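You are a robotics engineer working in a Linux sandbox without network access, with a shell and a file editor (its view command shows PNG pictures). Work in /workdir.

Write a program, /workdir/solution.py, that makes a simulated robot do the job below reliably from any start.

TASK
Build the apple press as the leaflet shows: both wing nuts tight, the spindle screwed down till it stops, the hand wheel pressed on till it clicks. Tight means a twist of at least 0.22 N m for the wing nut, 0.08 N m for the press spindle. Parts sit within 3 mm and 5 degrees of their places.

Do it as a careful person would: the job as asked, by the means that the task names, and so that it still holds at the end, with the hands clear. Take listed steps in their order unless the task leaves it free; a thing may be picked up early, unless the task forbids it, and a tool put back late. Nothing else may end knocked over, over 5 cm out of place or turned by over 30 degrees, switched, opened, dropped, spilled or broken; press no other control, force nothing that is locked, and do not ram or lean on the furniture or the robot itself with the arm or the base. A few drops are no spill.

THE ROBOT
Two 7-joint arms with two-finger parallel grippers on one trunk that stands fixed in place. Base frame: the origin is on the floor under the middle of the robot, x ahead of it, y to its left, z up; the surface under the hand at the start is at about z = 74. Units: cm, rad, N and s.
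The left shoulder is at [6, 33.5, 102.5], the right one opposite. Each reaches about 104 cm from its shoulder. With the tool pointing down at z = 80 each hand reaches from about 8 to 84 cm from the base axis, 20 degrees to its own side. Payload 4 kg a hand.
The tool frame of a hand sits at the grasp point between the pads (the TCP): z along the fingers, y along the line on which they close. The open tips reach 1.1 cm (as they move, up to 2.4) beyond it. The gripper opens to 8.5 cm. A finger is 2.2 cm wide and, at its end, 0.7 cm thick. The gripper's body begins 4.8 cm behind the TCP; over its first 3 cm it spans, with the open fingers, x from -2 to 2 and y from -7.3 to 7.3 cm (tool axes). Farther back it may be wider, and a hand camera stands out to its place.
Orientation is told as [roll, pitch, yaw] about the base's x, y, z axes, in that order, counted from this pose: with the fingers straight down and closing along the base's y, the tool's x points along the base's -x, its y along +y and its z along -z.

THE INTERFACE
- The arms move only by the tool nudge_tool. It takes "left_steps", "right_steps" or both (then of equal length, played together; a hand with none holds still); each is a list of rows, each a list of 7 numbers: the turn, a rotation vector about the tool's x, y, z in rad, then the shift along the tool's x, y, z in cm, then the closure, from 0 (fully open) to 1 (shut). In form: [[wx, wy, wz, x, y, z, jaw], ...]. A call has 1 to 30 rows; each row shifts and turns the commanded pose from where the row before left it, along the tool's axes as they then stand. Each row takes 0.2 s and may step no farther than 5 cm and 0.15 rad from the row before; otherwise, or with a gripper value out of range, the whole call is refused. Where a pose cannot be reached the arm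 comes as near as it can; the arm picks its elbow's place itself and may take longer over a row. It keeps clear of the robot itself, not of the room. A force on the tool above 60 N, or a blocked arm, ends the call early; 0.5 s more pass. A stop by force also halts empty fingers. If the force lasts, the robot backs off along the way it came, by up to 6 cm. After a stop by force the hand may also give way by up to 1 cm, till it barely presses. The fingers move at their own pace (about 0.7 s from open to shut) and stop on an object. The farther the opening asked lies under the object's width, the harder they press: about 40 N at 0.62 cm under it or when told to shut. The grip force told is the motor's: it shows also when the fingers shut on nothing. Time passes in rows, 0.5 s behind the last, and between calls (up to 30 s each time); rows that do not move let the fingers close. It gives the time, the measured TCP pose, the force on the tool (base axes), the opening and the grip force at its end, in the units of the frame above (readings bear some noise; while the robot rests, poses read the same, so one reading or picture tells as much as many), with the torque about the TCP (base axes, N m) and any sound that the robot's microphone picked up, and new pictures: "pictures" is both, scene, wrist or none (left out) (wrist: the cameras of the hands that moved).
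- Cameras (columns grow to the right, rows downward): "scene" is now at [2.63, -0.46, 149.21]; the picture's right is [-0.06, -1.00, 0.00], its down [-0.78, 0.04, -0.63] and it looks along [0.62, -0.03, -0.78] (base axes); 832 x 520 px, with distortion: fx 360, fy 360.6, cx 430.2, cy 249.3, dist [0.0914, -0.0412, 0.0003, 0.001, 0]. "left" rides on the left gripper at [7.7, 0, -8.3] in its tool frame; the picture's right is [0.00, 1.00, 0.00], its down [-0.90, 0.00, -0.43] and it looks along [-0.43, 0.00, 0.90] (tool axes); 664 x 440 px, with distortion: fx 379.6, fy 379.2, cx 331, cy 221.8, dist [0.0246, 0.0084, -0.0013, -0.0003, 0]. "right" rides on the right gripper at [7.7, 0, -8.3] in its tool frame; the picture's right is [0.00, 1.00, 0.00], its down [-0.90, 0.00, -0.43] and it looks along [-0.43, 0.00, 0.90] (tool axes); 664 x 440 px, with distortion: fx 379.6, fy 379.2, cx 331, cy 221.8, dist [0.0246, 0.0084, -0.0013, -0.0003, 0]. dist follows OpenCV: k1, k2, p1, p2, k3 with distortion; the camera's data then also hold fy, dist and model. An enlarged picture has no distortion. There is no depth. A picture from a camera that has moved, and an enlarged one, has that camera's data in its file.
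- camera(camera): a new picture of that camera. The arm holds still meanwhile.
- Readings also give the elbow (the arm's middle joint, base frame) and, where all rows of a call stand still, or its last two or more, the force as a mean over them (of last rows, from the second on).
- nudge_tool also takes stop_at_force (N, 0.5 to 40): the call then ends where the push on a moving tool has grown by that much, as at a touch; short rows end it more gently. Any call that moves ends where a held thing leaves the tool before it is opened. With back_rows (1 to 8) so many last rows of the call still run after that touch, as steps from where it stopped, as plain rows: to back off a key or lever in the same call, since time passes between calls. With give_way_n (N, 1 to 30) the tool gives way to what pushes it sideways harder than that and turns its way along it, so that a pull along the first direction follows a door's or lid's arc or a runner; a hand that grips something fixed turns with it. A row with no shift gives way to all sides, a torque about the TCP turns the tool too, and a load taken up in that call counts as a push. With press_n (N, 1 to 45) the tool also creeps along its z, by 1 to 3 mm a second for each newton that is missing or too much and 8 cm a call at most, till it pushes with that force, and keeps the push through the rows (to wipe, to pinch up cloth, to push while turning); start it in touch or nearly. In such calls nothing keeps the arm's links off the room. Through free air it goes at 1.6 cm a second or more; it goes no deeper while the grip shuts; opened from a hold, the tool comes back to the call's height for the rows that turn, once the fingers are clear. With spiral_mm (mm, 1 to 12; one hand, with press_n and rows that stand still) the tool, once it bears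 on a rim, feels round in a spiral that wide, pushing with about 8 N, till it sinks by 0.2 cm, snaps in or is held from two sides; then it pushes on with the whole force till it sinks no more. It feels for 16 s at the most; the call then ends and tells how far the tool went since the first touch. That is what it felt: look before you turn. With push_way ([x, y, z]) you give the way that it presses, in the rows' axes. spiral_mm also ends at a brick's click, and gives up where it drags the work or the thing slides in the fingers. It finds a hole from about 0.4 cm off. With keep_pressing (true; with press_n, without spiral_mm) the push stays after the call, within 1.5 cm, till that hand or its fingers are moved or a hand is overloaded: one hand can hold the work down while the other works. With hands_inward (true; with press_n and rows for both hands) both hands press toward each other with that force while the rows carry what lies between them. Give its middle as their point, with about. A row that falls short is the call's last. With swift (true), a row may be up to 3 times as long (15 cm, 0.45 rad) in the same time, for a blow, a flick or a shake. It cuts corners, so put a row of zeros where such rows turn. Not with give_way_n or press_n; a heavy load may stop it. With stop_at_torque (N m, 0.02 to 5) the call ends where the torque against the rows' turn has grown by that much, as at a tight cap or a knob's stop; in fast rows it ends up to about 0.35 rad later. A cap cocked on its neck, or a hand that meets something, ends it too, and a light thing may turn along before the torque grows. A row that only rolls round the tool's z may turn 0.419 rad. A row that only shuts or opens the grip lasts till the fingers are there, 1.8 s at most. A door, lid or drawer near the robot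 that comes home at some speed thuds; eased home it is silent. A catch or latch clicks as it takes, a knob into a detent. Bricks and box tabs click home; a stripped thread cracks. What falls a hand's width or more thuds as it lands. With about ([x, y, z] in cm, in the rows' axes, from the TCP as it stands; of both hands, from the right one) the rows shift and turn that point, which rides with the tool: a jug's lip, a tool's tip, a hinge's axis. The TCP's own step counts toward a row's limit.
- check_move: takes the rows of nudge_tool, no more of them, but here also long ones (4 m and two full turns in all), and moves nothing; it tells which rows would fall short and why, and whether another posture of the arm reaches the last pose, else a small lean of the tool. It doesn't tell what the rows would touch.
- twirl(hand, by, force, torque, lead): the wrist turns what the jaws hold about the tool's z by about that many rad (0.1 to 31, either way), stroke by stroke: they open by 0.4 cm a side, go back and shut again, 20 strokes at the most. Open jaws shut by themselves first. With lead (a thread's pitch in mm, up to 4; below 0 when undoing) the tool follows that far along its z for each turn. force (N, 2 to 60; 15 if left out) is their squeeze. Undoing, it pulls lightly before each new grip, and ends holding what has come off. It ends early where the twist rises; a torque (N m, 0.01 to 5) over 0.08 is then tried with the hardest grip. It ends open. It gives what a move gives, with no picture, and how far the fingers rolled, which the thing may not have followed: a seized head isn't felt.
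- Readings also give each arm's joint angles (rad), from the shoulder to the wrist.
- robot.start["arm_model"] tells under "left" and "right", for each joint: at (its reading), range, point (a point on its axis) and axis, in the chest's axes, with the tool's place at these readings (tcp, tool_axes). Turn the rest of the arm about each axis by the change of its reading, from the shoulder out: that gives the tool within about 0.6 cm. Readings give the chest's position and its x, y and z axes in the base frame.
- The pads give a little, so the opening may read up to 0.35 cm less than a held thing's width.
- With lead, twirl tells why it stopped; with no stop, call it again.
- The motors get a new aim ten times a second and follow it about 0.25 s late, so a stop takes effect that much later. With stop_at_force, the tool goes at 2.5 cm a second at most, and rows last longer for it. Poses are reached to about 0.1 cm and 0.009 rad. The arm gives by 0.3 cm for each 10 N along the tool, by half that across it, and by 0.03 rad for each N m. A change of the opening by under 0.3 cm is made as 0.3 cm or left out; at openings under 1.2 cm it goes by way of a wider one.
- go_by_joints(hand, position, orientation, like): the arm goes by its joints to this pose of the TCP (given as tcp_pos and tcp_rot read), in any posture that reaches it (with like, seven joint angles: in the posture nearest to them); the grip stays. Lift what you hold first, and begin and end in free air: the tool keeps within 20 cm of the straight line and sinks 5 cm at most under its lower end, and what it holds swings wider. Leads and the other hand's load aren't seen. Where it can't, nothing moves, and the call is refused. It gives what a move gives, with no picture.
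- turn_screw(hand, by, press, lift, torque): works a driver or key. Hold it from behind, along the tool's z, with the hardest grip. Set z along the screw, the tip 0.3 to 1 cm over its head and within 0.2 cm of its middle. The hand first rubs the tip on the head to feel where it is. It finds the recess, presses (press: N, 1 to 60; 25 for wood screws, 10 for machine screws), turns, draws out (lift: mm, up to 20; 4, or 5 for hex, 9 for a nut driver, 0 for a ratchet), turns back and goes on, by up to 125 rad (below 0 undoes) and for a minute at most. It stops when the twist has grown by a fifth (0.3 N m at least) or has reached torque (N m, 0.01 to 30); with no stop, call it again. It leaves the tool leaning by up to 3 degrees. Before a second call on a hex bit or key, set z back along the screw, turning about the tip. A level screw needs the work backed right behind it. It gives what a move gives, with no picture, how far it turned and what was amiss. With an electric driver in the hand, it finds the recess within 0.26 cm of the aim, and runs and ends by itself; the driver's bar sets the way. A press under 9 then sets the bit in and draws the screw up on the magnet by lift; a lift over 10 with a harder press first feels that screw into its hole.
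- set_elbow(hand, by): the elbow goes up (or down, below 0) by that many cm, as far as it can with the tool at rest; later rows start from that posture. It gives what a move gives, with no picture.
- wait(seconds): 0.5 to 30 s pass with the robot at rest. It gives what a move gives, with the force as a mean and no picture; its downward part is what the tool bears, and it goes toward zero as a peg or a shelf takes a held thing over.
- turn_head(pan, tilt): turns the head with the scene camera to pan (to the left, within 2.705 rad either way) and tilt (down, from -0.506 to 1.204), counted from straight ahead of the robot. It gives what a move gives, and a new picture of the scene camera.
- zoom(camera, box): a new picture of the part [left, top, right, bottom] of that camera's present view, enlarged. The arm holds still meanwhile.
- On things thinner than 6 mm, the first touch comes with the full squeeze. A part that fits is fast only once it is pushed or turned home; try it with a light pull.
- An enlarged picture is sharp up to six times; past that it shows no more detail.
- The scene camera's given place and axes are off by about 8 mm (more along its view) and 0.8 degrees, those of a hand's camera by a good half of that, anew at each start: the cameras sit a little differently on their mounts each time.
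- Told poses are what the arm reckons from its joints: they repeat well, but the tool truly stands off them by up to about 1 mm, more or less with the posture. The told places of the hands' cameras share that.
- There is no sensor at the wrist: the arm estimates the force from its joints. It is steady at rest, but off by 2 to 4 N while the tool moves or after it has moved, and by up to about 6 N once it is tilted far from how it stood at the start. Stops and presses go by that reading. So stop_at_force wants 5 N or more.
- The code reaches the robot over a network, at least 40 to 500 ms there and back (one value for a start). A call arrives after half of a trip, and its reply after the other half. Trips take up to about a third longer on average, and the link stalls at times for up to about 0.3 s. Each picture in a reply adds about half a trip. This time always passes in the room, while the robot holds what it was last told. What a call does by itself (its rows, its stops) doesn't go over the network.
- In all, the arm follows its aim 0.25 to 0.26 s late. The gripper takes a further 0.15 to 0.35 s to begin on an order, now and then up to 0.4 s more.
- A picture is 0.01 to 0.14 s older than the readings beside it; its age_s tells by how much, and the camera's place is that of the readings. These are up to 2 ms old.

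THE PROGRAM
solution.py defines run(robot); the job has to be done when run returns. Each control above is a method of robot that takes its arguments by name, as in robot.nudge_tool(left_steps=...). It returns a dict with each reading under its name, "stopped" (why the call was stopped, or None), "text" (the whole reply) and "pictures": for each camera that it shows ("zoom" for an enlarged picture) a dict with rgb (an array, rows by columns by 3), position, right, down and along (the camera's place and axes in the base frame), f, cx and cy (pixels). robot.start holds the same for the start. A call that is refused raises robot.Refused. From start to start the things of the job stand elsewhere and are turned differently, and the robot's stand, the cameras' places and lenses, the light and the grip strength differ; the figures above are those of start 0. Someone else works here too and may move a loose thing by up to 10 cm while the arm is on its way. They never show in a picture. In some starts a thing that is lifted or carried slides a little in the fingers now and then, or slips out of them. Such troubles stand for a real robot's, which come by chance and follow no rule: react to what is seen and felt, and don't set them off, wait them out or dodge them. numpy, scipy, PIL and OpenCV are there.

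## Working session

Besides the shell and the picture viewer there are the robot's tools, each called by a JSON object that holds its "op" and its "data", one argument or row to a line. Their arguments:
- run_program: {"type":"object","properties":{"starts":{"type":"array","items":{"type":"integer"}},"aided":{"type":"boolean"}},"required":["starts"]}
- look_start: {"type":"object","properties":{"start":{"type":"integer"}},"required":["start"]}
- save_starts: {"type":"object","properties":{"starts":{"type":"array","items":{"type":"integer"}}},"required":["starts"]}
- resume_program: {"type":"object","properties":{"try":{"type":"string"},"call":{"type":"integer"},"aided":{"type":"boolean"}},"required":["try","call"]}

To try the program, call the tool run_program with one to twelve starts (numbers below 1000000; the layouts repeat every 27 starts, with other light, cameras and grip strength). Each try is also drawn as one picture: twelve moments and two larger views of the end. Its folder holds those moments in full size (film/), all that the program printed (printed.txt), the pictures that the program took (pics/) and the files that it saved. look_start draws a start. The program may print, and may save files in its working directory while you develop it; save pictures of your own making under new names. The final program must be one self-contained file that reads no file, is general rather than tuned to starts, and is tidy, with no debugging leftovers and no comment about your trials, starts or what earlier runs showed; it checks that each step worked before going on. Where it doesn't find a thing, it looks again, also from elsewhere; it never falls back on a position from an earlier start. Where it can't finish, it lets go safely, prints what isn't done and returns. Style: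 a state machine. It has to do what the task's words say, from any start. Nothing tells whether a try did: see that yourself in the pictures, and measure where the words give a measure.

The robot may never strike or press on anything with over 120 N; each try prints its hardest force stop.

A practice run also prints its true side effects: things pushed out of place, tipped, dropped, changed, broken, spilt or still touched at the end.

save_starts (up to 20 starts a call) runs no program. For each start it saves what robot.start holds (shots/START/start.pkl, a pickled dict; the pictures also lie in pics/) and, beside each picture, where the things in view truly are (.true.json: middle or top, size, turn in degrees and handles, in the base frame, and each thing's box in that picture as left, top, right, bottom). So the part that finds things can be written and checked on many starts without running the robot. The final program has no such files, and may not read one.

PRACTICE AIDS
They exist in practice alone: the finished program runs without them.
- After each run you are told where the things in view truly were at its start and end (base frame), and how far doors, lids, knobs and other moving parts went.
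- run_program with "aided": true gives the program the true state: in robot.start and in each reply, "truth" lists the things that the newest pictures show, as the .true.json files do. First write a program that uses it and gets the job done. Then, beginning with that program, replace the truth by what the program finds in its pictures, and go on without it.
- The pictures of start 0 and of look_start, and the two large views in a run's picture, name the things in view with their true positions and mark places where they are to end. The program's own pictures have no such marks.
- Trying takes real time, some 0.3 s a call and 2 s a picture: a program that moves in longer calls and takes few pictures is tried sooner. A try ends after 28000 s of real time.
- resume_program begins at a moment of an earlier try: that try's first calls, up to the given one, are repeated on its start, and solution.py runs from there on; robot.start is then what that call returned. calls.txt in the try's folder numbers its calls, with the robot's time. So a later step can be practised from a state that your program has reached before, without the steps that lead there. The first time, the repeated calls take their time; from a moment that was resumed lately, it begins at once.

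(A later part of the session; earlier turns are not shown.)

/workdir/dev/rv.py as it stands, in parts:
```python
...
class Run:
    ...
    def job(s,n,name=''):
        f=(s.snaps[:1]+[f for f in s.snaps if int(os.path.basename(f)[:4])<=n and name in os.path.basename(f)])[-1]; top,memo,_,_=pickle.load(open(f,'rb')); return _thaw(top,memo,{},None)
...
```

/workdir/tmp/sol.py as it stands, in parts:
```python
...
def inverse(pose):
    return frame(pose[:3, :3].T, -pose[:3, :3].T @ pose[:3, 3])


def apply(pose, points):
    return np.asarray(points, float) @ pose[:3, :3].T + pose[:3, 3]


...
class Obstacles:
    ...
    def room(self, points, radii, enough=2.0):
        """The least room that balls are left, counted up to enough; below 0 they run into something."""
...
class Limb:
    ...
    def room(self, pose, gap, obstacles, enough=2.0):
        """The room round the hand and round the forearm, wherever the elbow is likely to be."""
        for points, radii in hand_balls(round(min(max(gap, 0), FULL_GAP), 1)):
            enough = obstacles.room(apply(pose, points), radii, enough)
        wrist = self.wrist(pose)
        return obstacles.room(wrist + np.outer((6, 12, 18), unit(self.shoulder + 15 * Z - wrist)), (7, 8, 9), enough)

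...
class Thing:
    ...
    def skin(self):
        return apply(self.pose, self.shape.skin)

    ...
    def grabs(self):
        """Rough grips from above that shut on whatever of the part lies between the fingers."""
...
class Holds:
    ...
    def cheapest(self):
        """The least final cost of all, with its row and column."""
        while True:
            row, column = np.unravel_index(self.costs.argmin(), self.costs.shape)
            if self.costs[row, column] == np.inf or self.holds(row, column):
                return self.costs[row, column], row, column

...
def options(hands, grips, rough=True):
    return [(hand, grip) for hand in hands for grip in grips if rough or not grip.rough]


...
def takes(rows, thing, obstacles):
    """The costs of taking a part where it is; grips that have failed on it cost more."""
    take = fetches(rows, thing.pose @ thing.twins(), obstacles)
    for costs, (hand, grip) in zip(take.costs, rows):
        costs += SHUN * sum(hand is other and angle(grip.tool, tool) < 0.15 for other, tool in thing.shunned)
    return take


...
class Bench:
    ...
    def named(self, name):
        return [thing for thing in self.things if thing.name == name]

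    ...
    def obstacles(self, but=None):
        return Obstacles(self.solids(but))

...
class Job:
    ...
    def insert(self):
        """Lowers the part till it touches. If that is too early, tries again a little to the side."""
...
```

```bash
cd /workdir && cat dev/offline.py && cat src/40_arm.py && cat > tmp/t31.py <<'E'
import sys; sys.path.insert(0,'/workdir/dev')
from rv import *
from sol import *
R=Run('029_start115'); j=R.job(743,'choose'); b=j.bench; th=b.named('spindle')[0]; base=b.named('base')[0]
np.set_printoptions(precision=2,suppress=True)
L=inverse(base.pose)@th.pose; print(L, apply(L,[(0,0,0),(0,0,7.2),(0,0,9.1)]),th.fallen)
O=b.obstacles(th); print('room',O.room(th.skin(),0.0))
for nm,g in (('grips',th.kind.grips),('grabs',th.grabs())):
    t=takes(options(b.hands,g),th,O); print(nm,len(g),(t.costs<np.inf).sum(),t.cheapest())
E
python3 tmp/t31.py
```

```text
"""plans the whole job on the stored layouts, with routes; python3 dev/offline.py [starts]"""
import sys; sys.path.insert(0,'/workdir/dev')
from sv import *
F=pickle.load(open('/workdir/tmp/found.pkl','rb'))
class Rb: start=pickle.load(open('/workdir/shots/0/start.pkl','rb'))
def lean(T): return round(np.degrees(acos(min(1,-T[2,2]))))
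def setup(s):
    j=Job(Rb); b=j.bench
    for k,L in F[s].items():
        for T in L: b.things.append(Thing(KINDS[k],T))
    b.hull=cv2.convexHull(np.float32(np.vstack([t.skin()[:,:2] for t in b.things]))); r=b.named('rack')[0]
    b.things+=[Thing(KINDS['stave'],r.pose@p,r) for p in POCKETS]
    for h in b.hands: h.aim=h.pose=h.parking()
    return j
def play(j,out,until=None):
    b=j.bench; base=b.named('base')[0]
    for _ in range(45):
        if not j.todo() or until and until(j): break
        st=j.todo()[0]; j.reviews=1
        try:
            j.choose()
        except Trouble as e:
            out.append('%s:---'%st.part); th=j.loose(st.part)[0]; th.pose=base.pose@st.offset; th.step=st; th.done=True; continue
        p=j.plan; th=p.thing; h=p.hand; T=p.goal.anchor.pose@p.offset; flag=''
        for o in b.hands:
            if o is not h: o.aim=o.parking()
        h.opening=p.grip.width+p.grip.spare; V=b.vantage(h,th.pose@p.grip.tool)
        if b.route(h,V) is None: flag+='!A'
        h.aim=V; h.gap=h.opening
        if b.route(h,backed(th.pose@p.grip.tool,3)) is None: flag+='!G'
        h.aim=lifted(th.pose@p.grip.tool,th.rise); h.load,h.in_hand=th,inverse(p.grip.tool); h.gap=h.opening=p.grip.width
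        if b.route(h,lifted(T@p.grip.tool,p.goal.rise)) is None: flag+='!C'
        out.append('%s%s:%s%d/%d%s=%.1f%s'%(th.name[:2],'' if p.goal.final else '*',h.side[0].upper(),lean(th.pose@p.grip.tool),lean(T@p.grip.tool),'d' if p.grip.drop else 'e' if p.grip.width==2.6 else 'g' if p.grip.cost==p.grip.width else 'r' if p.grip.rough else '',p.cost,flag))
        h.load=None; th.pose=T; h.gap=h.opening=p.grip.width+p.grip.spare; h.aim=backed(lifted(T@p.grip.tool,p.grip.drop),3); V=b.vantage(h,backed(h.aim,-3))
        if b.route(h,V) is None: out[-1]+='!I'
        h.aim=V; th.carrier=None if p.goal.anchor is b else p.goal.anchor; th.rise=max(LIFT,p.goal.rise)
        if th.name=='beam' and 0.6<abs(T[2,2])<0.8: th.pose=levelled(th.kind,T@turn(Y*0.6)); th.settle(th.pose,None,LIFT)
        if p.goal.final:
            th.step=st; th.done=True
            try:
                if th.name=='nut':
                    g,V=plan_pointing(b.hands,apply(T,Z*FORK_HEIGHT),FORK_GAP,HOVER); g.gap=g.opening=FORK_GAP; th.pose=lifted(T,-0.8)
                if th.name=='spindle':
                    g,V=plan_strokes(b.hands,th,b.obstacles(th)); V=backed(V,3); g.gap=g.opening=3.9; th.pose=lifted(T,-1.08)
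                if th.name=='wheel':
                    g,V=plan_pointing(b.hands,apply(T,Z*HUB),0,HOVER); g.gap=g.opening=0; V=V@turn(Z*pi/2)
                if st.fasten:
                    for o in b.hands:
                        if o is not g: o.aim=o.parking()
                    out[-1]+='[%s%d%s]'%(g.side[0].upper(),lean(V),'' if b.route(g,V) else '!'); g.aim=V
            except Trouble as e: out[-1]+='[!%s]'%e
if __name__=='__main__':
  for s in [int(a) for a in sys.argv[1:]] or STARTS:
    t=time.time(); j=setup(s); out=[]; play(j,out)
    print(s,j.bench.named('base')[0].pose[:2,3].round(),' '.join(out),'%.0fs'%(time.time()-t),flush=True)


# ------------------------------------------------------------------------- hands and arms

FULL_GAP = 8.5
PAD = 1.1
CAMERA = frame(np.array([[0, 1, 0], [-0.9027, 0, -0.4302], [-0.4302, 0, 0.9027]]).T, (7.7, 0, -8.3))
PICTURE = np.array([664, 440])


def tip(gap):
    """How far the finger tips reach beyond the TCP at an opening."""
    return sqrt(5.75 ** 2 - (3.7 - (FULL_GAP - gap) / 2) ** 2) - 3.3


@lru_cache(maxsize=None)
def hand_solids(gap):
    """The fingers, their links and the body of a gripper, in the tool's frame."""
    side, end = gap / 2, tip(gap)
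    inner, outer = (side + 0.75, end - 4.55), (side + 2.6, end - 5.2)
    elbow = (5.6 + 0.085 * gap, -6.8 - 0.26 * gap)
    fingers = [box((-PAD, PAD), (side, side + 0.74), (end - 3.75, end)),
               box((-0.75, 0.75), (side + 0.7, side + 1.44), (end - 4.3, end - 0.7))]
    links = [bar((1.27, -8.2), inner, 3.9, 1.2), bar(inner, outer, 2.0, 1.2), bar(outer, elbow, 2.7, 1.3)]
    body = [box((-1.9, 1.9), (-2.4, 2.4), (-7.0, -5.0)), box((-1.9, 1.9), (-4.3, 4.3), (-10.2, -7.0)),
            box((-5.4, -3.0), (-1.5, 1.5), (-12.5, -8.4))]
    return both_sides(fingers), both_sides(links) + body


@lru_cache(maxsize=None)
def hand_balls(gap):
    """Balls that cover a hand and its wrist, each grown by the room it should be given."""
    fingers, links = hand_solids(gap)
    wrist = np.array([*[(0, 0, -z, 4.5) for z in (12.5, 14.0)], *[(0, 0, -z, 5.2) for z in (16.5, 19, 22, 25, 28)],
                      (0, 0, -31, 7.5), (8.2, 0, -10, 2.7), (5.5, 0, -11, 2.7),
                      *[(6, y, -17, 3.2) for y in (-3, 0, 3)]])
    return [(np.vstack([solid.surface(0.56) for solid in fingers]), 0.0),
            (np.vstack([solid.surface(1.0) for solid in links]), 0.2), (wrist[:, :3], wrist[:, 3])]


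def finger_strips(inner, outer, root, end):
    """The pale strips on the sides of the fingers, which the hand's own camera sees."""
    edges, pale, dark, x = [], [], [], 1.0
    for side in (-1, 1):
        def lengthwise(y):
            return stroke((x, side * y, root + 0.1), (x, side * y, end - 0.6), 0.1)

        edges += [lengthwise(inner), lengthwise(outer)]
        edges += [stroke((x, side * (inner + 0.08), z), (x, side * (outer - 0.08), z), 0.04) for z in (root, end)]
        pale += [lengthwise(inner + 0.1), lengthwise(outer - 0.1)]
        dark += [lengthwise(inner - 0.08)]
    return Shape([], edges, marks=[('light', 3.0, np.vstack(pale)), ('light', -3.0, np.vstack(dark))])


STRIPS = {FULL_GAP: finger_strips(4.47, 4.99, -2.52, 0.93),
          FULL_GAP / 2: finger_strips(2.335, 2.855, -1.38, 2.07),
          0.0: finger_strips(0.06, 0.575, -1.20, 2.25)}


def calibrate_camera(sightings, tool):
    """The correction of a hand camera's pose that puts the fingers where its pictures show them."""
    camera = sightings[0][0].pose
    in_camera = inverse(camera) @ tool
    sightings = [(view, Shape([], [moved(shape.edges, in_camera)],
                              marks=[(tint, weight, apply(in_camera, points)) for tint, weight, points in shape.marks]))
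                 for view, shape in sightings]
    axes = camera[:3, :3].T
    shifts, turns = np.c_[axes, 0 * axes], np.c_[0 * axes, axes]
    pose = camera
    for freedoms, counts, blur in ((shifts * [[1.5], [1.5], [2.4]], (15, 10, 10), 0.06),
                                   (np.r_[shifts * [[0.12], [0.24], [0.3]], turns[2:] * 0.03], (4, 4, 4, 4), 0.02)):
        pose = displace(pose, next(scan(sightings, pose, freedoms, counts, blur, tinted=True)) @ freedoms)
    match = fit(sightings, pose, np.r_[shifts * 0.4, turns * 0.01], (0.1, 0.07, 0.05, 0.04, 0.03, 0.03))
    return inverse(match.pose) @ camera, match.support


def zyz(matrices, flip):
    """Angles about z, y and z that make up rotations; flip picks the other of the two answers."""
    first = np.arctan2(flip * matrices[:, 1, 2], flip * matrices[:, 0, 2])
    last = np.arctan2(flip * matrices[:, 2, 1], -flip * matrices[:, 2, 0])
    return first, flip * np.arccos(np.clip(matrices[:, 2, 2], -1, 1)), last


class Limb:
    """The geometry of an arm: a ball joint at the shoulder, an elbow and a ball joint at the wrist."""
    UPPER, FORE, HAND = 42.08, 31.43, 30.95
    LONGEST = 72.4
    SWIVELS = np.array([0.0, -0.4, 0.4, 0.8])

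    def __init__(self, side, start):
        joints = np.array(start['arm_model'][side]['point'])
        self.sign = 1 if side == 'left' else -1
        self.shoulder = apply(frame(np.array(start['chest axes']).T, start['chest position']),
                              (*joints[0, :2], joints[1, 2]))

    def wrist(self, pose):
        return pose[..., :3, 3] - self.HAND * pose[..., :3, 2]

    def postures(self, poses):
        """The easiest joint angles for each pose, and their strain, which is endless out of reach."""
        count = len(self.SWIVELS)
        poses = np.repeat(np.reshape(poses, (-1, 4, 4)), count, 0)
        swivel = np.tile(self.SWIVELS, len(poses) // count)[:, None]
        wrist = self.wrist(poses)
        length = np.linalg.norm(wrist - self.shoulder, axis=1)
        span, out = np.clip(length, 15, 73.4)[:, None], unit(wrist - self.shoulder)
        up = unit(Z - out * out[:, 2:])
        bulge = up * np.cos(swivel) - self.sign * np.cross(out, up) * np.sin(swivel)
        near = (self.UPPER ** 2 + span ** 2 - self.FORE ** 2) / (2 * span)
        upper = unit(out * near + bulge * np.sqrt(self.UPPER ** 2 - near ** 2))
        fore, hinge = unit(out * span - upper * self.UPPER), np.cross(bulge, out)
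        shoulder, elbow = (np.stack([np.cross(hinge, bone), hinge, bone], -1) for bone in (upper, fore))
        q1, q2, q3 = zyz(shoulder, np.where(shoulder[:, 2, 0] < 0, 1, -1))
        q4 = np.arccos(np.clip((upper * fore).sum(1), -1, 1))
        hand = elbow.transpose(0, 2, 1) @ poses[:, :3, :3] * [-1, -1, 1]
        q5, q6, q7 = zyz(hand, np.where(hand[:, 0, 2] > -0.25, 1, -1))
        joints = np.c_[-q1 * self.sign, q2, q3 * self.sign, q4, q5 * self.sign, q6, q7 * self.sign]

        def over(value, easy, hard):
            return np.where(value > hard, np.inf, (np.maximum(value - easy, 0) / (hard - easy)) ** 2)

        strain = (1.5 * over(length, 66, self.LONGEST) + over(-length, -40, -28) + over(-wrist[:, 0], -32, -24)
                  + over(np.abs(q5), 1.3, 2.4) + over(np.abs(q6), 1.7, 1.97) + 2 * over(np.abs(q7), 1.6, 2.8)
                  + over(-np.abs(q6), -0.6, -0.2) + 0.3 * (swivel[:, 0] - 0.1) ** 2).reshape(-1, count)
        best = np.arange(len(strain)), strain.argmin(1)
        return joints.reshape(-1, count, 7)[best], strain[best]

    def strain(self, poses):
        return self.postures(poses)[1]

    def room(self, pose, gap, obstacles, enough=2.0):
        """The room round the hand and round the forearm, wherever the elbow is likely to be."""
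        for points, radii in hand_balls(round(min(max(gap, 0), FULL_GAP), 1)):
            enough = obstacles.room(apply(pose, points), radii, enough)
        wrist = self.wrist(pose)
        return obstacles.room(wrist + np.outer((6, 12, 18), unit(self.shoulder + 15 * Z - wrist)), (7, 8, 9), enough)

    def polar(self, pose):
        """A pose as the wrist's bearing, range and height, and the hand's lean and roll from there."""
        offset = self.wrist(pose) - self.shoulder
        bearing = atan2(offset[1], offset[0])
        hand = turn(-Z * bearing) @ pose
        lean = unit(np.cross(-Z, hand[:3, 2])) * acos(np.clip(-hand[2, 2], -1, 1))
        return np.array([bearing, hypot(*offset[:2]), offset[2], *lean[:2], yaw_of(turn(-lean) @ hand)])

    def from_polar(self, values):
        bearing, extent, height, *lean, roll = values
        hand = turn(Z * bearing) @ turn((*lean, 0)) @ turn(Z * (roll + pi)) @ DOWN
        return shift(self.shoulder + extent * heading(bearing) + height * Z + self.HAND * hand[:3, 2]) @ hand

    def raised(self, pose, height):
        """The pose lifted, and drawn in as far as the arm's length asks."""
        values = self.polar(pose)
        values[2] += height
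        values[1] = min(values[1], sqrt(max((self.LONGEST - 1) ** 2 - values[2] ** 2, 900)))
        return self.from_polar(values)

    def arc(self, a, b):
        """Poses after a, up to b, on a way that keeps the joints within their ranges."""
        start, end = self.polar(a), self.polar(b)
        poses = [self.from_polar(values) for values in np.linspace(start, end, 9)]
        count = ceil(8 * max(max(distance(*pair) / 4.0, angle(*pair) / 0.13) for pair in zip(poses, poses[1:])))
        return [self.from_polar(values) for values in np.linspace(start, end, max(count, 1) + 1)[1:]]
[[ -0.98   0.03  -0.2   -9.53]
 [ -0.21  -0.13   0.97 -12.44]
 [ -0.     0.99   0.13   0.56]
 [  0.     0.     0.     1.  ]] [[ -9.53 -12.44   0.56]
 [-11.    -5.46   1.5 ]
 [-11.38  -3.61   1.75]] False
room 0.008493598760296095
grips 252 335 (np.float64(inf), np.int64(0), np.int64(0))
grabs 442 699 (np.float64(inf), np.int64(0), np.int64(0))
```

```bash
cd /workdir && for d in runs/023* runs/027* runs/029* runs/021*; do echo "# $d"; grep -E "TROUBLE|hunt" $d/log.txt | head -6 | cut -c1-140; done
```

```text
# runs/023_start100
# runs/023_start101
[665 1264] !! TROUBLE in turn_nut : the fingers did not get round the nut
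# runs/023_start102
[77 136] !! TROUBLE in inspect : the pan does not sit right
# runs/023_start103
# runs/023_start104
# runs/023_start105
# runs/027_start106
[681 1263] !! TROUBLE in approach : the spindle is not seen where it should be
[692 1278]    hunt spindle [ 87.805 -51.388  75.233] tilt 82 
# runs/027_start107
[924 1681] !! TROUBLE in grasp : the wheel is not between the fingers
[937 1702]    hunt wheel [ 52.982 -17.411  74.788] tilt 1 
# runs/027_start108
[694 1305] !! TROUBLE in turn_nut : the nut has jammed above the beam
[718 1334] !! TROUBLE in turn_nut : the nut has jammed above the beam
# runs/027_start109
[41 99] !! TROUBLE in grasp : the cup is not between the fingers
[52 116]    hunt cup [ 63.77  -41.009  75.778] tilt 0 
[272 561] !! TROUBLE in inspect : the stave does not sit right
[604 1220] !! TROUBLE in grasp : the fingers missed the nut
[615 1236]    hunt nut [ 58.269 -42.142  74.75 ] tilt 115 
[619 1279] !! TROUBLE in drag : the nut has no place to be taken by
# runs/027_start110
# runs/027_start111
[37 98] !! TROUBLE in approach : the spindle is not seen where it should be
[47 113]    hunt spindle [ 90.893 -46.653  75.164] tilt 86 
[986 1924] !! TROUBLE in insert : the wheel does not go in
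# runs/027_start112
[583 1295] !! TROUBLE in grasp : the fingers missed the nut
[595 1320]    hunt nut [83.202  0.737 74.821] tilt 89 
[599 1365] !! TROUBLE in drag : the nut has no place to be taken by
[611 1391]    hunt nut [83.038  1.051 74.789] tilt 89 
[615 1434] !! TROUBLE in drag : the nut has no place to be taken by
[624 1449]    hunt nut [82.822  1.384 74.815] tilt 90 
# runs/027_start113
# runs/029_start114
[260 450] !! TROUBLE in carry : the left hand was stopped on its way
[269 461]    hunt stave [62.032 31.36  75.7  ] tilt 78 
[277 486]    hunt stave [62.003 31.396 75.695] tilt 101 
[372 668] !! TROUBLE in grasp : the beam did not come up
[383 681]    hunt beam [ 59.115 -42.03   75.008] tilt 0 
[946 1690] !! TROUBLE in carry : the right hand was stopped on its way
# runs/029_start115
[733 1293] !! TROUBLE in carry : the left hand was stopped on its way
[743 1306]    hunt spindle [57.17   7.023 75.081] tilt 83 
[743 1306] !! TROUBLE in choose : the spindle cannot be brought to its place
[751 1332]    hunt spindle None
[769 1373]    hunt spindle [56.908  6.986 75.122] tilt 83 
[769 1373] !! TROUBLE in choose : the spindle cannot be brought to its place
# runs/029_start116
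# runs/029_start117
[335 610] !! TROUBLE in grasp : the nut is not between the fingers
[346 625]    hunt nut [ 47.621 -11.874  74.741] tilt 91 
# runs/029_start118
# runs/029_start119
[913 1702] !! TROUBLE in inspect : the wheel does not sit right
# runs/029_start120
# runs/029_start121
[78 163] !! TROUBLE in grasp : the pan is not between the fingers
[89 180]    hunt pan [ 81.645 -15.993  75.206] tilt 0 
# runs/021_start0
[243 435] !! TROUBLE in carry : the left hand was stopped on its way
[426 758] !! TROUBLE in insert : the beam does not go in
[670 1173] !! TROUBLE in turn_nut : the nut is not seen where it should be
# runs/021_start11
[90 212] !! TROUBLE in inspect : the stave does not sit right
[107 244] !! TROUBLE in inspect : the stave does not sit right
[124 273] !! TROUBLE in inspect : the stave does not sit right
[389 843] !! TROUBLE in grasp : the nut is not between the fingers
[999 2191] !! TROUBLE in press_wheel : the wheel has not gone home
[1002 2200] !! TROUBLE in press_wheel : the fingers did not meet the wheel
# runs/021_start13
[58 120] !! TROUBLE in grasp : the pan is not between the fingers
[223 437] !! TROUBLE in carry : the left hand was stopped on its way
[232 450] !! TROUBLE in choose : the stave cannot be brought to its place
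[249 490] !! TROUBLE in choose : the stave cannot be brought to its place
[267 522] !! TROUBLE in choose : the stave cannot be brought to its place
[285 558] !! TROUBLE in choose : the stave cannot be brought to its place
# runs/021_start2
[41 89] !! TROUBLE in carry : the right hand was stopped on its way
[50 100] !! TROUBLE in choose : the cup cannot be brought to its place
[68 127] !! TROUBLE in choose : the cup cannot be brought to its place
[86 158] !! TROUBLE in choose : the cup cannot be brought to its place
[104 187] !! TROUBLE in choose : the cup cannot be brought to its place
[122 216] !! TROUBLE in choose : the cup cannot be brought to its place
# runs/021_start3
[557 1043] !! TROUBLE in turn_nut : the nut is not seen where it should be
[577 1080] !! TROUBLE in turn_nut : the nut is not seen where it should be
[597 1114] !! TROUBLE in turn_nut : the nut is not seen where it should be
[808 1521] !! TROUBLE in turn_spindle : the spindle has jammed above the plate
[831 1550] !! TROUBLE in turn_spindle : the spindle has jammed above the plate
[851 1587] !! TROUBLE in turn_spindle : the spindle has jammed above the plate
# runs/021_start6
[894 1720] !! TROUBLE in press_wheel : the fingers did not meet the wheel
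[923 1779] !! TROUBLE in press_wheel : the fingers did not meet the wheel
[952 1839] !! TROUBLE in press_wheel : the fingers did not meet the wheel
[978 1885] !! TROUBLE in choose : the base or the wheel was not found
[996 1918] !! TROUBLE in choose : the base or the wheel was not found
[1017 1970] !! TROUBLE in press_wheel : the fingers did not meet the wheel
# runs/021_start8
[269 540] !! TROUBLE in grasp : the hoop is not between the fingers
# runs/021_start9
[121 241] !! TROUBLE in carry : the left hand was stopped on its way
[141 273] !! TROUBLE in carry : the left hand was stopped on its way
[161 305] !! TROUBLE in carry : the left hand was stopped on its way
[173 327] !! TROUBLE in approach : the left hand was stopped on its way
[175 331] !! TROUBLE in approach : the left hand was stopped on its way
[177 334] !! TROUBLE in approach : the left hand was stopped on its way
```

```bash
cd /workdir && cat src/30_vision.py
```

```text
# --------------------------------------------------------------------------------- vision

SKY = np.array([0.0, 0.0, 900.0])


def sample(image, pixels):
    """The image's values at pixels, an array of rows and columns of (u, v)."""
    return cv2.remap(image, np.ascontiguousarray(pixels, np.float32), None, cv2.INTER_LINEAR,
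                     borderMode=cv2.BORDER_REPLICATE)


def soften(image, sigma):
    return cv2.GaussianBlur(image, (0, 0), sigma)


def grain(image, known=None):
    """How edges run in an image: cos and sin of twice the normal's angle, near 0 off edges."""
    du, dv = (cv2.Sobel(image, cv2.CV_32F, *order, scale=1 / 8) for order in ((1, 0), (0, 1)))
    uu, vv, uv = (du * du).sum(2), (dv * dv).sum(2), (du * dv).sum(2)
    power = uu + vv
    noise = 5 * np.median(power if known is None else power[known]) + 1.0
    return (np.dstack([uu - vv, 2 * uv]) / (power + noise)[..., None]).astype(np.float32)


def doubled(normals):
    u, v = normals[..., 0], normals[..., 1]
    return np.stack([u * u - v * v, 2 * u * v], -1)


def tints(image, ground):
    """Maps, from 0 to 1, of how much each pixel looks like each material, beside the table's colour."""
    red, green, blue = np.moveaxis(np.log((image + 6) / (ground + 6)), -1, 0)

    def ramp(value, low, high):
        return np.clip((value - low) / (high - low), 0, 1).astype(np.float32)

    return {'light': ramp(green, -2.0, 2.0),
            'red': ramp(red - green, 0.15, 0.45) * ramp(blue - green, 0.05, 0.3),
            'pale': ramp(blue - red, 0.15, 0.5),
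            'cool': ramp(blue - green, 0.1, 0.24),
            'wood': ramp(green - red, 0.08, 0.22) * ramp(green, 0.2, 0.5) * ramp(blue - green, 0.45, 0.25),
            'brass': ramp(green - blue + 1.3 * (green - red), 0.15, 0.42)}


class View:
    """A picture, with the pose of its camera and the solids of the hand that are in its way."""

    def __init__(self, picture, correction, blinds=(), ground=None):
        axes = np.array([picture[key] for key in ('right', 'down', 'along')], float).T
        self.pose = frame(Rotation.from_matrix(axes).as_matrix(), picture['position']) @ correction
        self.eye = self.pose[:3, 3]
        self.focal = np.array([picture['f'], picture.get('fy', picture['f'])], float)
        self.centre = np.array([picture['cx'], picture['cy']], float)
        self.lens = picture.get('dist', (0, 0, 0, 0, 0))
        self.image = soften(picture['rgb'].astype(np.float32), 0.8)
        self.size = np.array(self.image.shape[1::-1])
        self.blinds = list(blinds)
        self.ground = np.median(self.image[::4, ::4], (0, 1)) if ground is None else ground
        self.grain = grain(self.image)

    def project(self, points):
        local = (points - self.eye) @ self.pose[:3, :3]
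        depth = np.maximum(local[..., 2], 1e-3)
        u, v = np.clip(local[..., 0] / depth, -3, 3), np.clip(local[..., 1] / depth, -3, 3)
        k1, k2, p1, p2, _ = self.lens
        r2 = np.minimum(u * u + v * v, 1.8)
        bulge = 1 + r2 * (k1 + k2 * r2)
        return self.centre + self.focal * np.stack([u * bulge + 2 * p1 * u * v + p2 * (r2 + 2 * u * u),
                                                    v * bulge + 2 * p2 * u * v + p1 * (r2 + 2 * v * v)], -1)

    def scale(self, point):
        """Pixels to a cm at a point."""
        return self.focal[0] / max(np.linalg.norm(point - self.eye), 1.0)

    def shows(self, points, solids=()):
        pixels = self.project(points)
        mask = ((pixels > 4) & (pixels < self.size - 5)).all(1)
        mask[mask] = ~hidden([*self.blinds, *solids], points[mask], self.eye)
        return mask

    def cover(self, solids, values=itertools.repeat(1.0)):
        """A map of the pixels that the solids cover, each painted with its value, the higher ones last."""
        mask = np.zeros(self.image.shape[:2], np.float32)
        for solid, value in sorted(zip(solids, values), key=lambda pair: pair[0].pose[2, 3]):
            corners = np.rint(self.project(solid.surface(1.0))).astype(np.int32)
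            cv2.fillConvexPoly(mask, cv2.convexHull(corners), float(value))
        return mask

    def outline(self, shape, pose, others):
        """The points of a shape's edges that are in sight, and the edges' normals in the picture."""
        edges = moved(shape.outline(apply(inverse(pose), self.eye)), pose)
        length_seen = np.linalg.norm(np.cross(edges[:, 3:], unit(edges[:, :3] - self.eye)), axis=1)
        edges = edges[np.diff(np.floor(np.cumsum(length_seen ** 1.5)), prepend=0) > 0]
        edges = edges[self.shows(edges[:, :3], [*shape.placed(pose), *others])]
        along = unit(self.project(edges[:, :3] + 0.01 * edges[:, 3:]) - self.project(edges[:, :3]))
        return edges[:, :3], np.c_[-along[:, 1], along[:, 0]]

    def nearest_edges(self, pixels, normals, span):
        """How far along their normals the pixels lie from edges, and how clear these are."""
        steps = np.arange(-ceil(span) - 1, ceil(span) + 1.1, 0.5)
        across = pixels[:, None] + steps[:, None] * normals[:, None]
        along = np.c_[normals[:, 1], -normals[:, 0]][:, None]
        profile = sum(sample(self.image, across + k * along) for k in (-2, -1, 0, 1, 2)) / 5
        slope = np.linalg.norm(profile[:, 2:] - profile[:, :-2], axis=2)
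        before, here, after, steps = slope[:, :-2], slope[:, 1:-1], slope[:, 2:], steps[2:-2]
        lined_up = (sample(self.grain, across[:, 2:-2]) * doubled(normals)[:, None]).sum(2)
        clear = ((here >= after) & (here > before)) * np.clip(2 * lined_up - 0.4, 0, 1)
        best = np.arange(len(pixels)), (clear * here ** 0.3 * np.exp(-(steps / span) ** 2)).argmax(1)
        bend = np.minimum(before[best] - 2 * here[best] + after[best], -1e-6)
        return steps[best[1]] + np.clip(0.25 * (before[best] - after[best]) / bend, -0.5, 0.5), clear[best]


def motions(points, pose, freedoms):
    """How the points move with each freedom, a twist about the pose's origin."""
    return freedoms[:, None, :3] + np.cross(freedoms[:, None, 3:], points - pose[:3, 3])


def scan(sightings, pose, freedoms, counts, blur, others=(), reach=1.0, tinted=False):
    """Yields amounts of the freedoms, best match first, from a grid with counts steps to either side."""
    cells = np.array(list(itertools.product(*[np.arange(-count, count + 1) for count in counts])))
    grid = reach * cells / np.maximum(counts, 1)
    scores = -0.01 * (grid ** 2).sum(1)

    def spread(view, points):
        return view.project(points + np.tensordot(grid, motions(points, pose, freedoms), 1))

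    for view, shape in sightings:
        points, normals = view.outline(shape, pose, others)
        if len(points) < 5:
            continue
        every = ceil(len(points) / 250)
        sigma = max(0.6, blur * view.scale(points.mean(0)))
        field = soften(view.grain, sigma) * sqrt(1 + sigma * sigma / 2)
        scores += (sample(field, spread(view, points[::every])) * doubled(normals[::every])).sum(2).mean(1)
        for tint, weight, marks in shape.marks if tinted else ():
            marks = apply(pose, marks)
            marks = marks[view.shows(marks, [*shape.placed(pose), *others])]
            if len(marks):
                scores += weight * sample(tints(view.image, view.ground)[tint], spread(view, marks)).mean(1)
    while scores.max() > -np.inf:
        best = scores.argmax()
        yield grid[best]
        scores[np.abs(cells - cells[best]).max(1) <= 1] = -np.inf


Match = namedtuple('Match', 'pose support count oddness')


def fit(sightings, pose, freedoms, spans, others=(), start=0.0):
    """Draws a pose onto the edges found within spans of it; a freedom's length is its spread."""
    amounts, agree = np.zeros(len(freedoms)) + start, np.zeros(0)
    for span in spans:
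        guess = displace(pose, amounts @ freedoms)
        slopes, misses, weights = [], [], []
        for view, shape in sightings:
            points, normals = view.outline(shape, guess, others)
            if len(points) < 5:
                continue
            pixels, scale = view.project(points), view.scale(points.mean(0))
            offsets, clear = view.nearest_edges(pixels, normals, max(1.5, span * scale))
            spread = max(0.5, 0.35 * span * scale)
            nudged = view.project(points + 0.01 * motions(points, guess, freedoms))
            slopes.append(((nudged - pixels) * normals).sum(2).T / (0.01 * spread))
            misses.append(offsets / spread)
            weights.append(clear)
        if not slopes:
            return Match(pose, 0.0, 0, 0.0)
        slopes, misses, weights = np.vstack(slopes), np.concatenate(misses), np.concatenate(weights)
        step = np.zeros(len(freedoms))
        for _ in range(6):
            trust = 0.3 * weights / (1 + (misses - slopes @ step) ** 2)
            step = np.linalg.solve(slopes.T * trust @ slopes + np.eye(len(step)),
                                   slopes.T * trust @ misses - amounts)
        amounts += step
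        agree = weights * (np.abs(misses - slopes @ step) < 2)
    return Match(displace(pose, amounts @ freedoms), float(agree.mean()), len(agree), float(amounts @ amounts))


def locate(sightings, pose, freedoms, others=()):
    """The best match within some three spreads of a pose."""
    travel = 3 * np.linalg.norm(motions(apply(pose, sightings[0][1].skin), pose, freedoms), axis=2).max(1)
    step = 0.1
    while np.prod(2 * np.floor(travel / step) + 1) > 6000:
        step *= 1.15
    starts = scan(sightings, pose, freedoms, np.floor(travel / step), 0.5 * step, others, reach=3.0)
    matches = [fit(sightings, pose, freedoms, (1.2 * step, 0.12, 0.08, 0.05, 0.04), others, start)
               for start in itertools.islice(starts, 5)]
    return max(matches, key=lambda match: match.support - 0.005 * match.oddness)


class Chart:
    """Pictures laid out as maps of a stretch of the table, level by level, to search in."""

    def __init__(self, views, low, high, cell):
        self.views, self.low, self.cell = views, np.array(low, float), cell
        xs, ys = (np.arange(low[k], high[k] + cell, cell) for k in (0, 1))
        self.grid = np.stack(np.meshgrid(xs, ys), -1)
        self.levels = {}

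    def level(self, z):
        if z not in self.levels:
            points = np.dstack([self.grid, np.full(self.grid.shape[:2], z)])
            maps, total = {}, np.full(self.grid.shape[:2], 0.05, np.float32)
            for view in self.views:
                coarse = points[::4, ::4]
                shown = view.shows(coarse.reshape(-1, 3)).reshape(coarse.shape[:2]).astype(np.uint8)
                shown = cv2.resize(cv2.erode(shown, None), total.shape[::-1]) > 0
                if shown.sum() < 100:
                    continue
                sigma = max(0.3, 0.35 * self.cell * view.scale(points[shown].mean(0)))
                image = sample(soften(view.image, sigma), view.project(points))
                weight = (shown * unit(view.eye - points)[..., 2] ** 4).astype(np.float32)
                cosine, sine = cv2.split(soften(grain(image, shown), 0.7))
                for name, values in {'cos': cosine, 'sin': sine, **tints(image, view.ground)}.items():
                    maps[name] = maps.get(name, 0) + weight * values
                total += weight
            self.levels[z] = {name: values / total for name, values in maps.items()}
        return self.levels[z]

    @staticmethod
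    def terms(shape, pose):
        """The maps, cells and weights whose sum tells how well the shape fits at a place."""
        edges = moved(shape.outline(apply(inverse(pose), SKY)), pose)
        edges = edges[(np.abs(edges[:, 5]) < 0.9) & ~hidden(shape.placed(pose), edges[:, :3], SKY)]
        edges = edges[::ceil(len(edges) / 160)]
        weights = -doubled(unit(edges[:, 3:5])) / len(edges)
        terms = [('cos', edges[:, :3], weights[:, 0]), ('sin', edges[:, :3], weights[:, 1])]
        return terms + [(tint, apply(pose, spots), np.full(len(spots), weight / len(spots)))
                        for tint, weight, spots in shape.marks]

    def search(self, shape, rest, count):
        """The best few poses of a shape that rests in this way."""
        rows, columns = self.grid.shape[:2]
        best, best_yaw = np.full((rows, columns), -9.0, np.float32), np.zeros((rows, columns))
        for yaw in rest.yaws:
            score = np.zeros((rows, columns), np.float32)
            for name, points, weights in self.terms(shape, turn(Z * yaw) @ rest.pose):
                cells = np.rint(points[:, :2] / self.cell).astype(int)
                for (u, v), z, weight in zip(cells.tolist(), points[:, 2].tolist(), weights.tolist()):
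                    values = self.level(round(z * 2) / 2).get(name)
                    if values is not None and abs(u) < columns and abs(v) < rows:
                        score[max(-v, 0):rows - max(v, 0), max(-u, 0):columns - max(u, 0)] += \
                            weight * values[max(v, 0):rows + min(v, 0), max(u, 0):columns + min(u, 0)]
            best_yaw[score > best] = yaw
            best = np.maximum(best, score)
        found = []
        for _ in range(count):
            v, u = np.unravel_index(best.argmax(), best.shape)
            found.append((float(best[v, u]), flat(*self.grid[v, u], 0, best_yaw[v, u]) @ rest.pose))
            cv2.circle(best, (int(u), int(v)), round(1.5 / self.cell), -9.0, -1)
        return found


class Clues:
    """The colour and the edges in a chart's pictures that the known things do not account for."""
    LOOKS = unit(np.random.default_rng(1).normal(size=(300, 3)))
    ROOM = (150, 300, 60)

    def __init__(self, chart, shape, things, near):
        self.chart, self.shape, self.near, self.random = chart, shape, near, np.random.default_rng(0)
        self.spots, self.middle = self.random.choice(shape.skin, 48), shape.middle
        self.outlines = np.array([self.outline(40 * look) for look in self.LOOKS])
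        solids = [solid for thing in things for solid in thing.solids()]
        alike = [thing.shape.tint == shape.tint or not thing.kind.grips for thing in things for _ in thing.solids()]
        self.maps, self.taken = [], self.voxels(solids)
        for view in chart.views:
            maps = tints(view.image, view.ground)
            alien = maps['cool'] if shape.tint in ('wood', 'brass') else 1 - maps['cool']
            tint = maps[shape.tint] * np.minimum(2 - 2 * alien, 1)
            strange = view.grain * cv2.dilate(1 - alien, None, iterations=2)[..., None]
            for thing in things:
                for pixel in view.project(view.outline(thing.shape, thing.pose, solids)[0]):
                    cv2.circle(strange, np.rint(pixel).astype(int).tolist(), 3, (0, 0), -1)
            colour = tint * (1 - cv2.dilate(view.cover(solids, alike), None, iterations=4))
            colour -= (1 - tint) * (0.4 + 0.6 * alien) * (1 - 0.7 * view.cover(solids))
            self.maps.append(np.dstack([colour, strange]) * (1 - view.cover(view.blinds))[..., None])

    def cells(self, points):
        return np.clip(np.rint(2 * (points - (*self.chart.low, TABLE))).astype(int), 0, np.array(self.ROOM) - 1)

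    def voxels(self, solids):
        """Which cells of half a cm lie well inside the solids."""
        taken = np.zeros(self.ROOM, bool)
        for solid in solids:
            reach = np.abs(solid.pose[:3, :3]) @ solid.half
            low, high = (self.cells(solid.pose[:3, 3] + side * reach) for side in (-1, 1))
            cells = np.mgrid[tuple(map(slice, low, high + 1))].reshape(3, -1)
            taken[tuple(cells)] |= solid.distances(cells.T / 2 + (*self.chart.low, TABLE)) < -0.2
        return taken

    def outline(self, eye):
        edges = self.shape.outline(eye)
        weights = np.linalg.norm(np.cross(edges[:, 3:], unit(eye)), axis=1) ** 2
        weights *= 1.001 - hidden(self.shape.solids, edges[:, :3], eye)
        return edges[np.searchsorted(np.cumsum(weights), (np.arange(48) + 0.5) * weights.sum() / 48)]

    def fields(self, blur):
        fields = []
        for view, values in zip(self.chart.views, self.maps):
            sigma = max(0.6, blur * view.focal[0] / (view.eye[2] - TABLE))
            values = soften(values, sigma) * np.float32([1, *[sqrt(1 + sigma * sigma / 2)] * 2])
            fields.append((view, np.pad(values[1:-1, 1:-1], ((1, 1), (1, 1), (0, 0)))))
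        return fields

    def scores(self, poses, fields):
        """How much of the colour and of the edges each pose would account for, less what of it is buried."""
        rotations, positions = poses[:, :3, :3].transpose(0, 2, 1), poses[:, None, :3, 3]
        spots, total, sight = self.spots @ rotations + positions, 0.0, 1.0
        for view, field in fields:
            edges = self.outlines[(((view.eye - positions) @ poses[:, :3, :3])[:, 0] @ self.LOOKS.T).argmax(1)]
            points = edges[..., :3] @ rotations + positions
            pixels = view.project(points)
            along = unit(view.project(points + 0.1 * edges[..., 3:] @ rotations) - pixels)
            total += sample(field, view.project(spots))[..., 0].mean(1)
            total -= 2 * (sample(field, pixels)[..., 1:] * doubled(along)).sum(2).mean(1)
            sight += ((pixels > 0) & (pixels < view.size)).all(2).mean(1)
        buried = self.taken[tuple(np.moveaxis(self.cells(spots), -1, 0))].mean(1)
        nearness = np.exp(-((spots.mean(1) - self.near)[:, :2] ** 2).sum(1) / 12 ** 2)
        return total / sight - 2 * np.maximum(buried - 0.1, 0) + 0.4 * nearness

    def above_table(self, rotations, middles):
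        poses = np.tile(np.eye(4), (len(middles), 1, 1))
        poses[:, :3, :3], poses[:, :3, 3] = rotations, middles - rotations @ self.middle
        poses[:, 2, 3] = np.maximum(poses[:, 2, 3], TABLE - (rotations[:, 2] @ self.shape.skin.T).min(1))
        return poses

    def seeds(self, count):
        """Poses turned at random, round a point and at the places which show the shape's colour."""
        grid = self.chart.grid[::2, ::2]
        places = np.vstack([np.dstack([grid, np.full(grid.shape[:2], TABLE + z)]) for z in np.arange(0.7, 14, 1.3)])
        heat = sum(np.maximum(sample(field, view.project(places))[..., 0], -0.3) for view, field in self.fields(0.15))
        hot = places.reshape(-1, 3)[np.argsort(-heat.ravel())[:1500]]
        points = np.r_[self.random.choice(hot, count), self.near + self.random.normal(size=(count, 3)) * 3.5]
        rotations = Rotation.random(2 * count, random_state=self.random).as_matrix()
        offsets = self.middle - self.random.choice(self.shape.skin, 2 * count)
        return self.above_table(rotations, points + (rotations @ offsets[..., None])[..., 0])

    def search(self):
        """The best few poses, bred from the seeds in smaller and smaller steps."""
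        size, poses = np.ptp(self.shape.skin, axis=0).max(), self.seeds(10000)
        scores = self.scores(poses, self.fields(0.3))
        for count, step in ((300, 1.0), (150, 0.6), (70, 0.35), (30, 0.2), (12, 0.12)):
            poses, fields = poses[np.argsort(-scores)], self.fields(0.3 * step)
            cells = np.c_[(poses[:, :3, :3] @ self.middle + poses[:, :3, 3]) / 2, 2 * poses[:, :3, 2]].round()
            poses = poses[np.sort(np.unique(cells, axis=0, return_index=True)[1])[:count]]
            for _ in range(5):
                brood = np.repeat(poses, 20, 0)
                steps = step * self.random.normal(size=(len(brood), 6)) * (self.random.random((len(brood), 6)) < 0.6)
                steps[::20] = 0
                brood = self.above_table(Rotation.from_rotvec(steps[:, 3:] * 3 / size).as_matrix() @ brood[:, :3, :3],
                                         brood[:, :3, :3] @ self.middle + brood[:, :3, 3] + steps[:, :3])
                rivals = self.scores(brood, fields).reshape(-1, 20)
                poses, scores = brood[20 * np.arange(len(poses)) + rivals.argmax(1)], rivals.max(1)
        return poses
```

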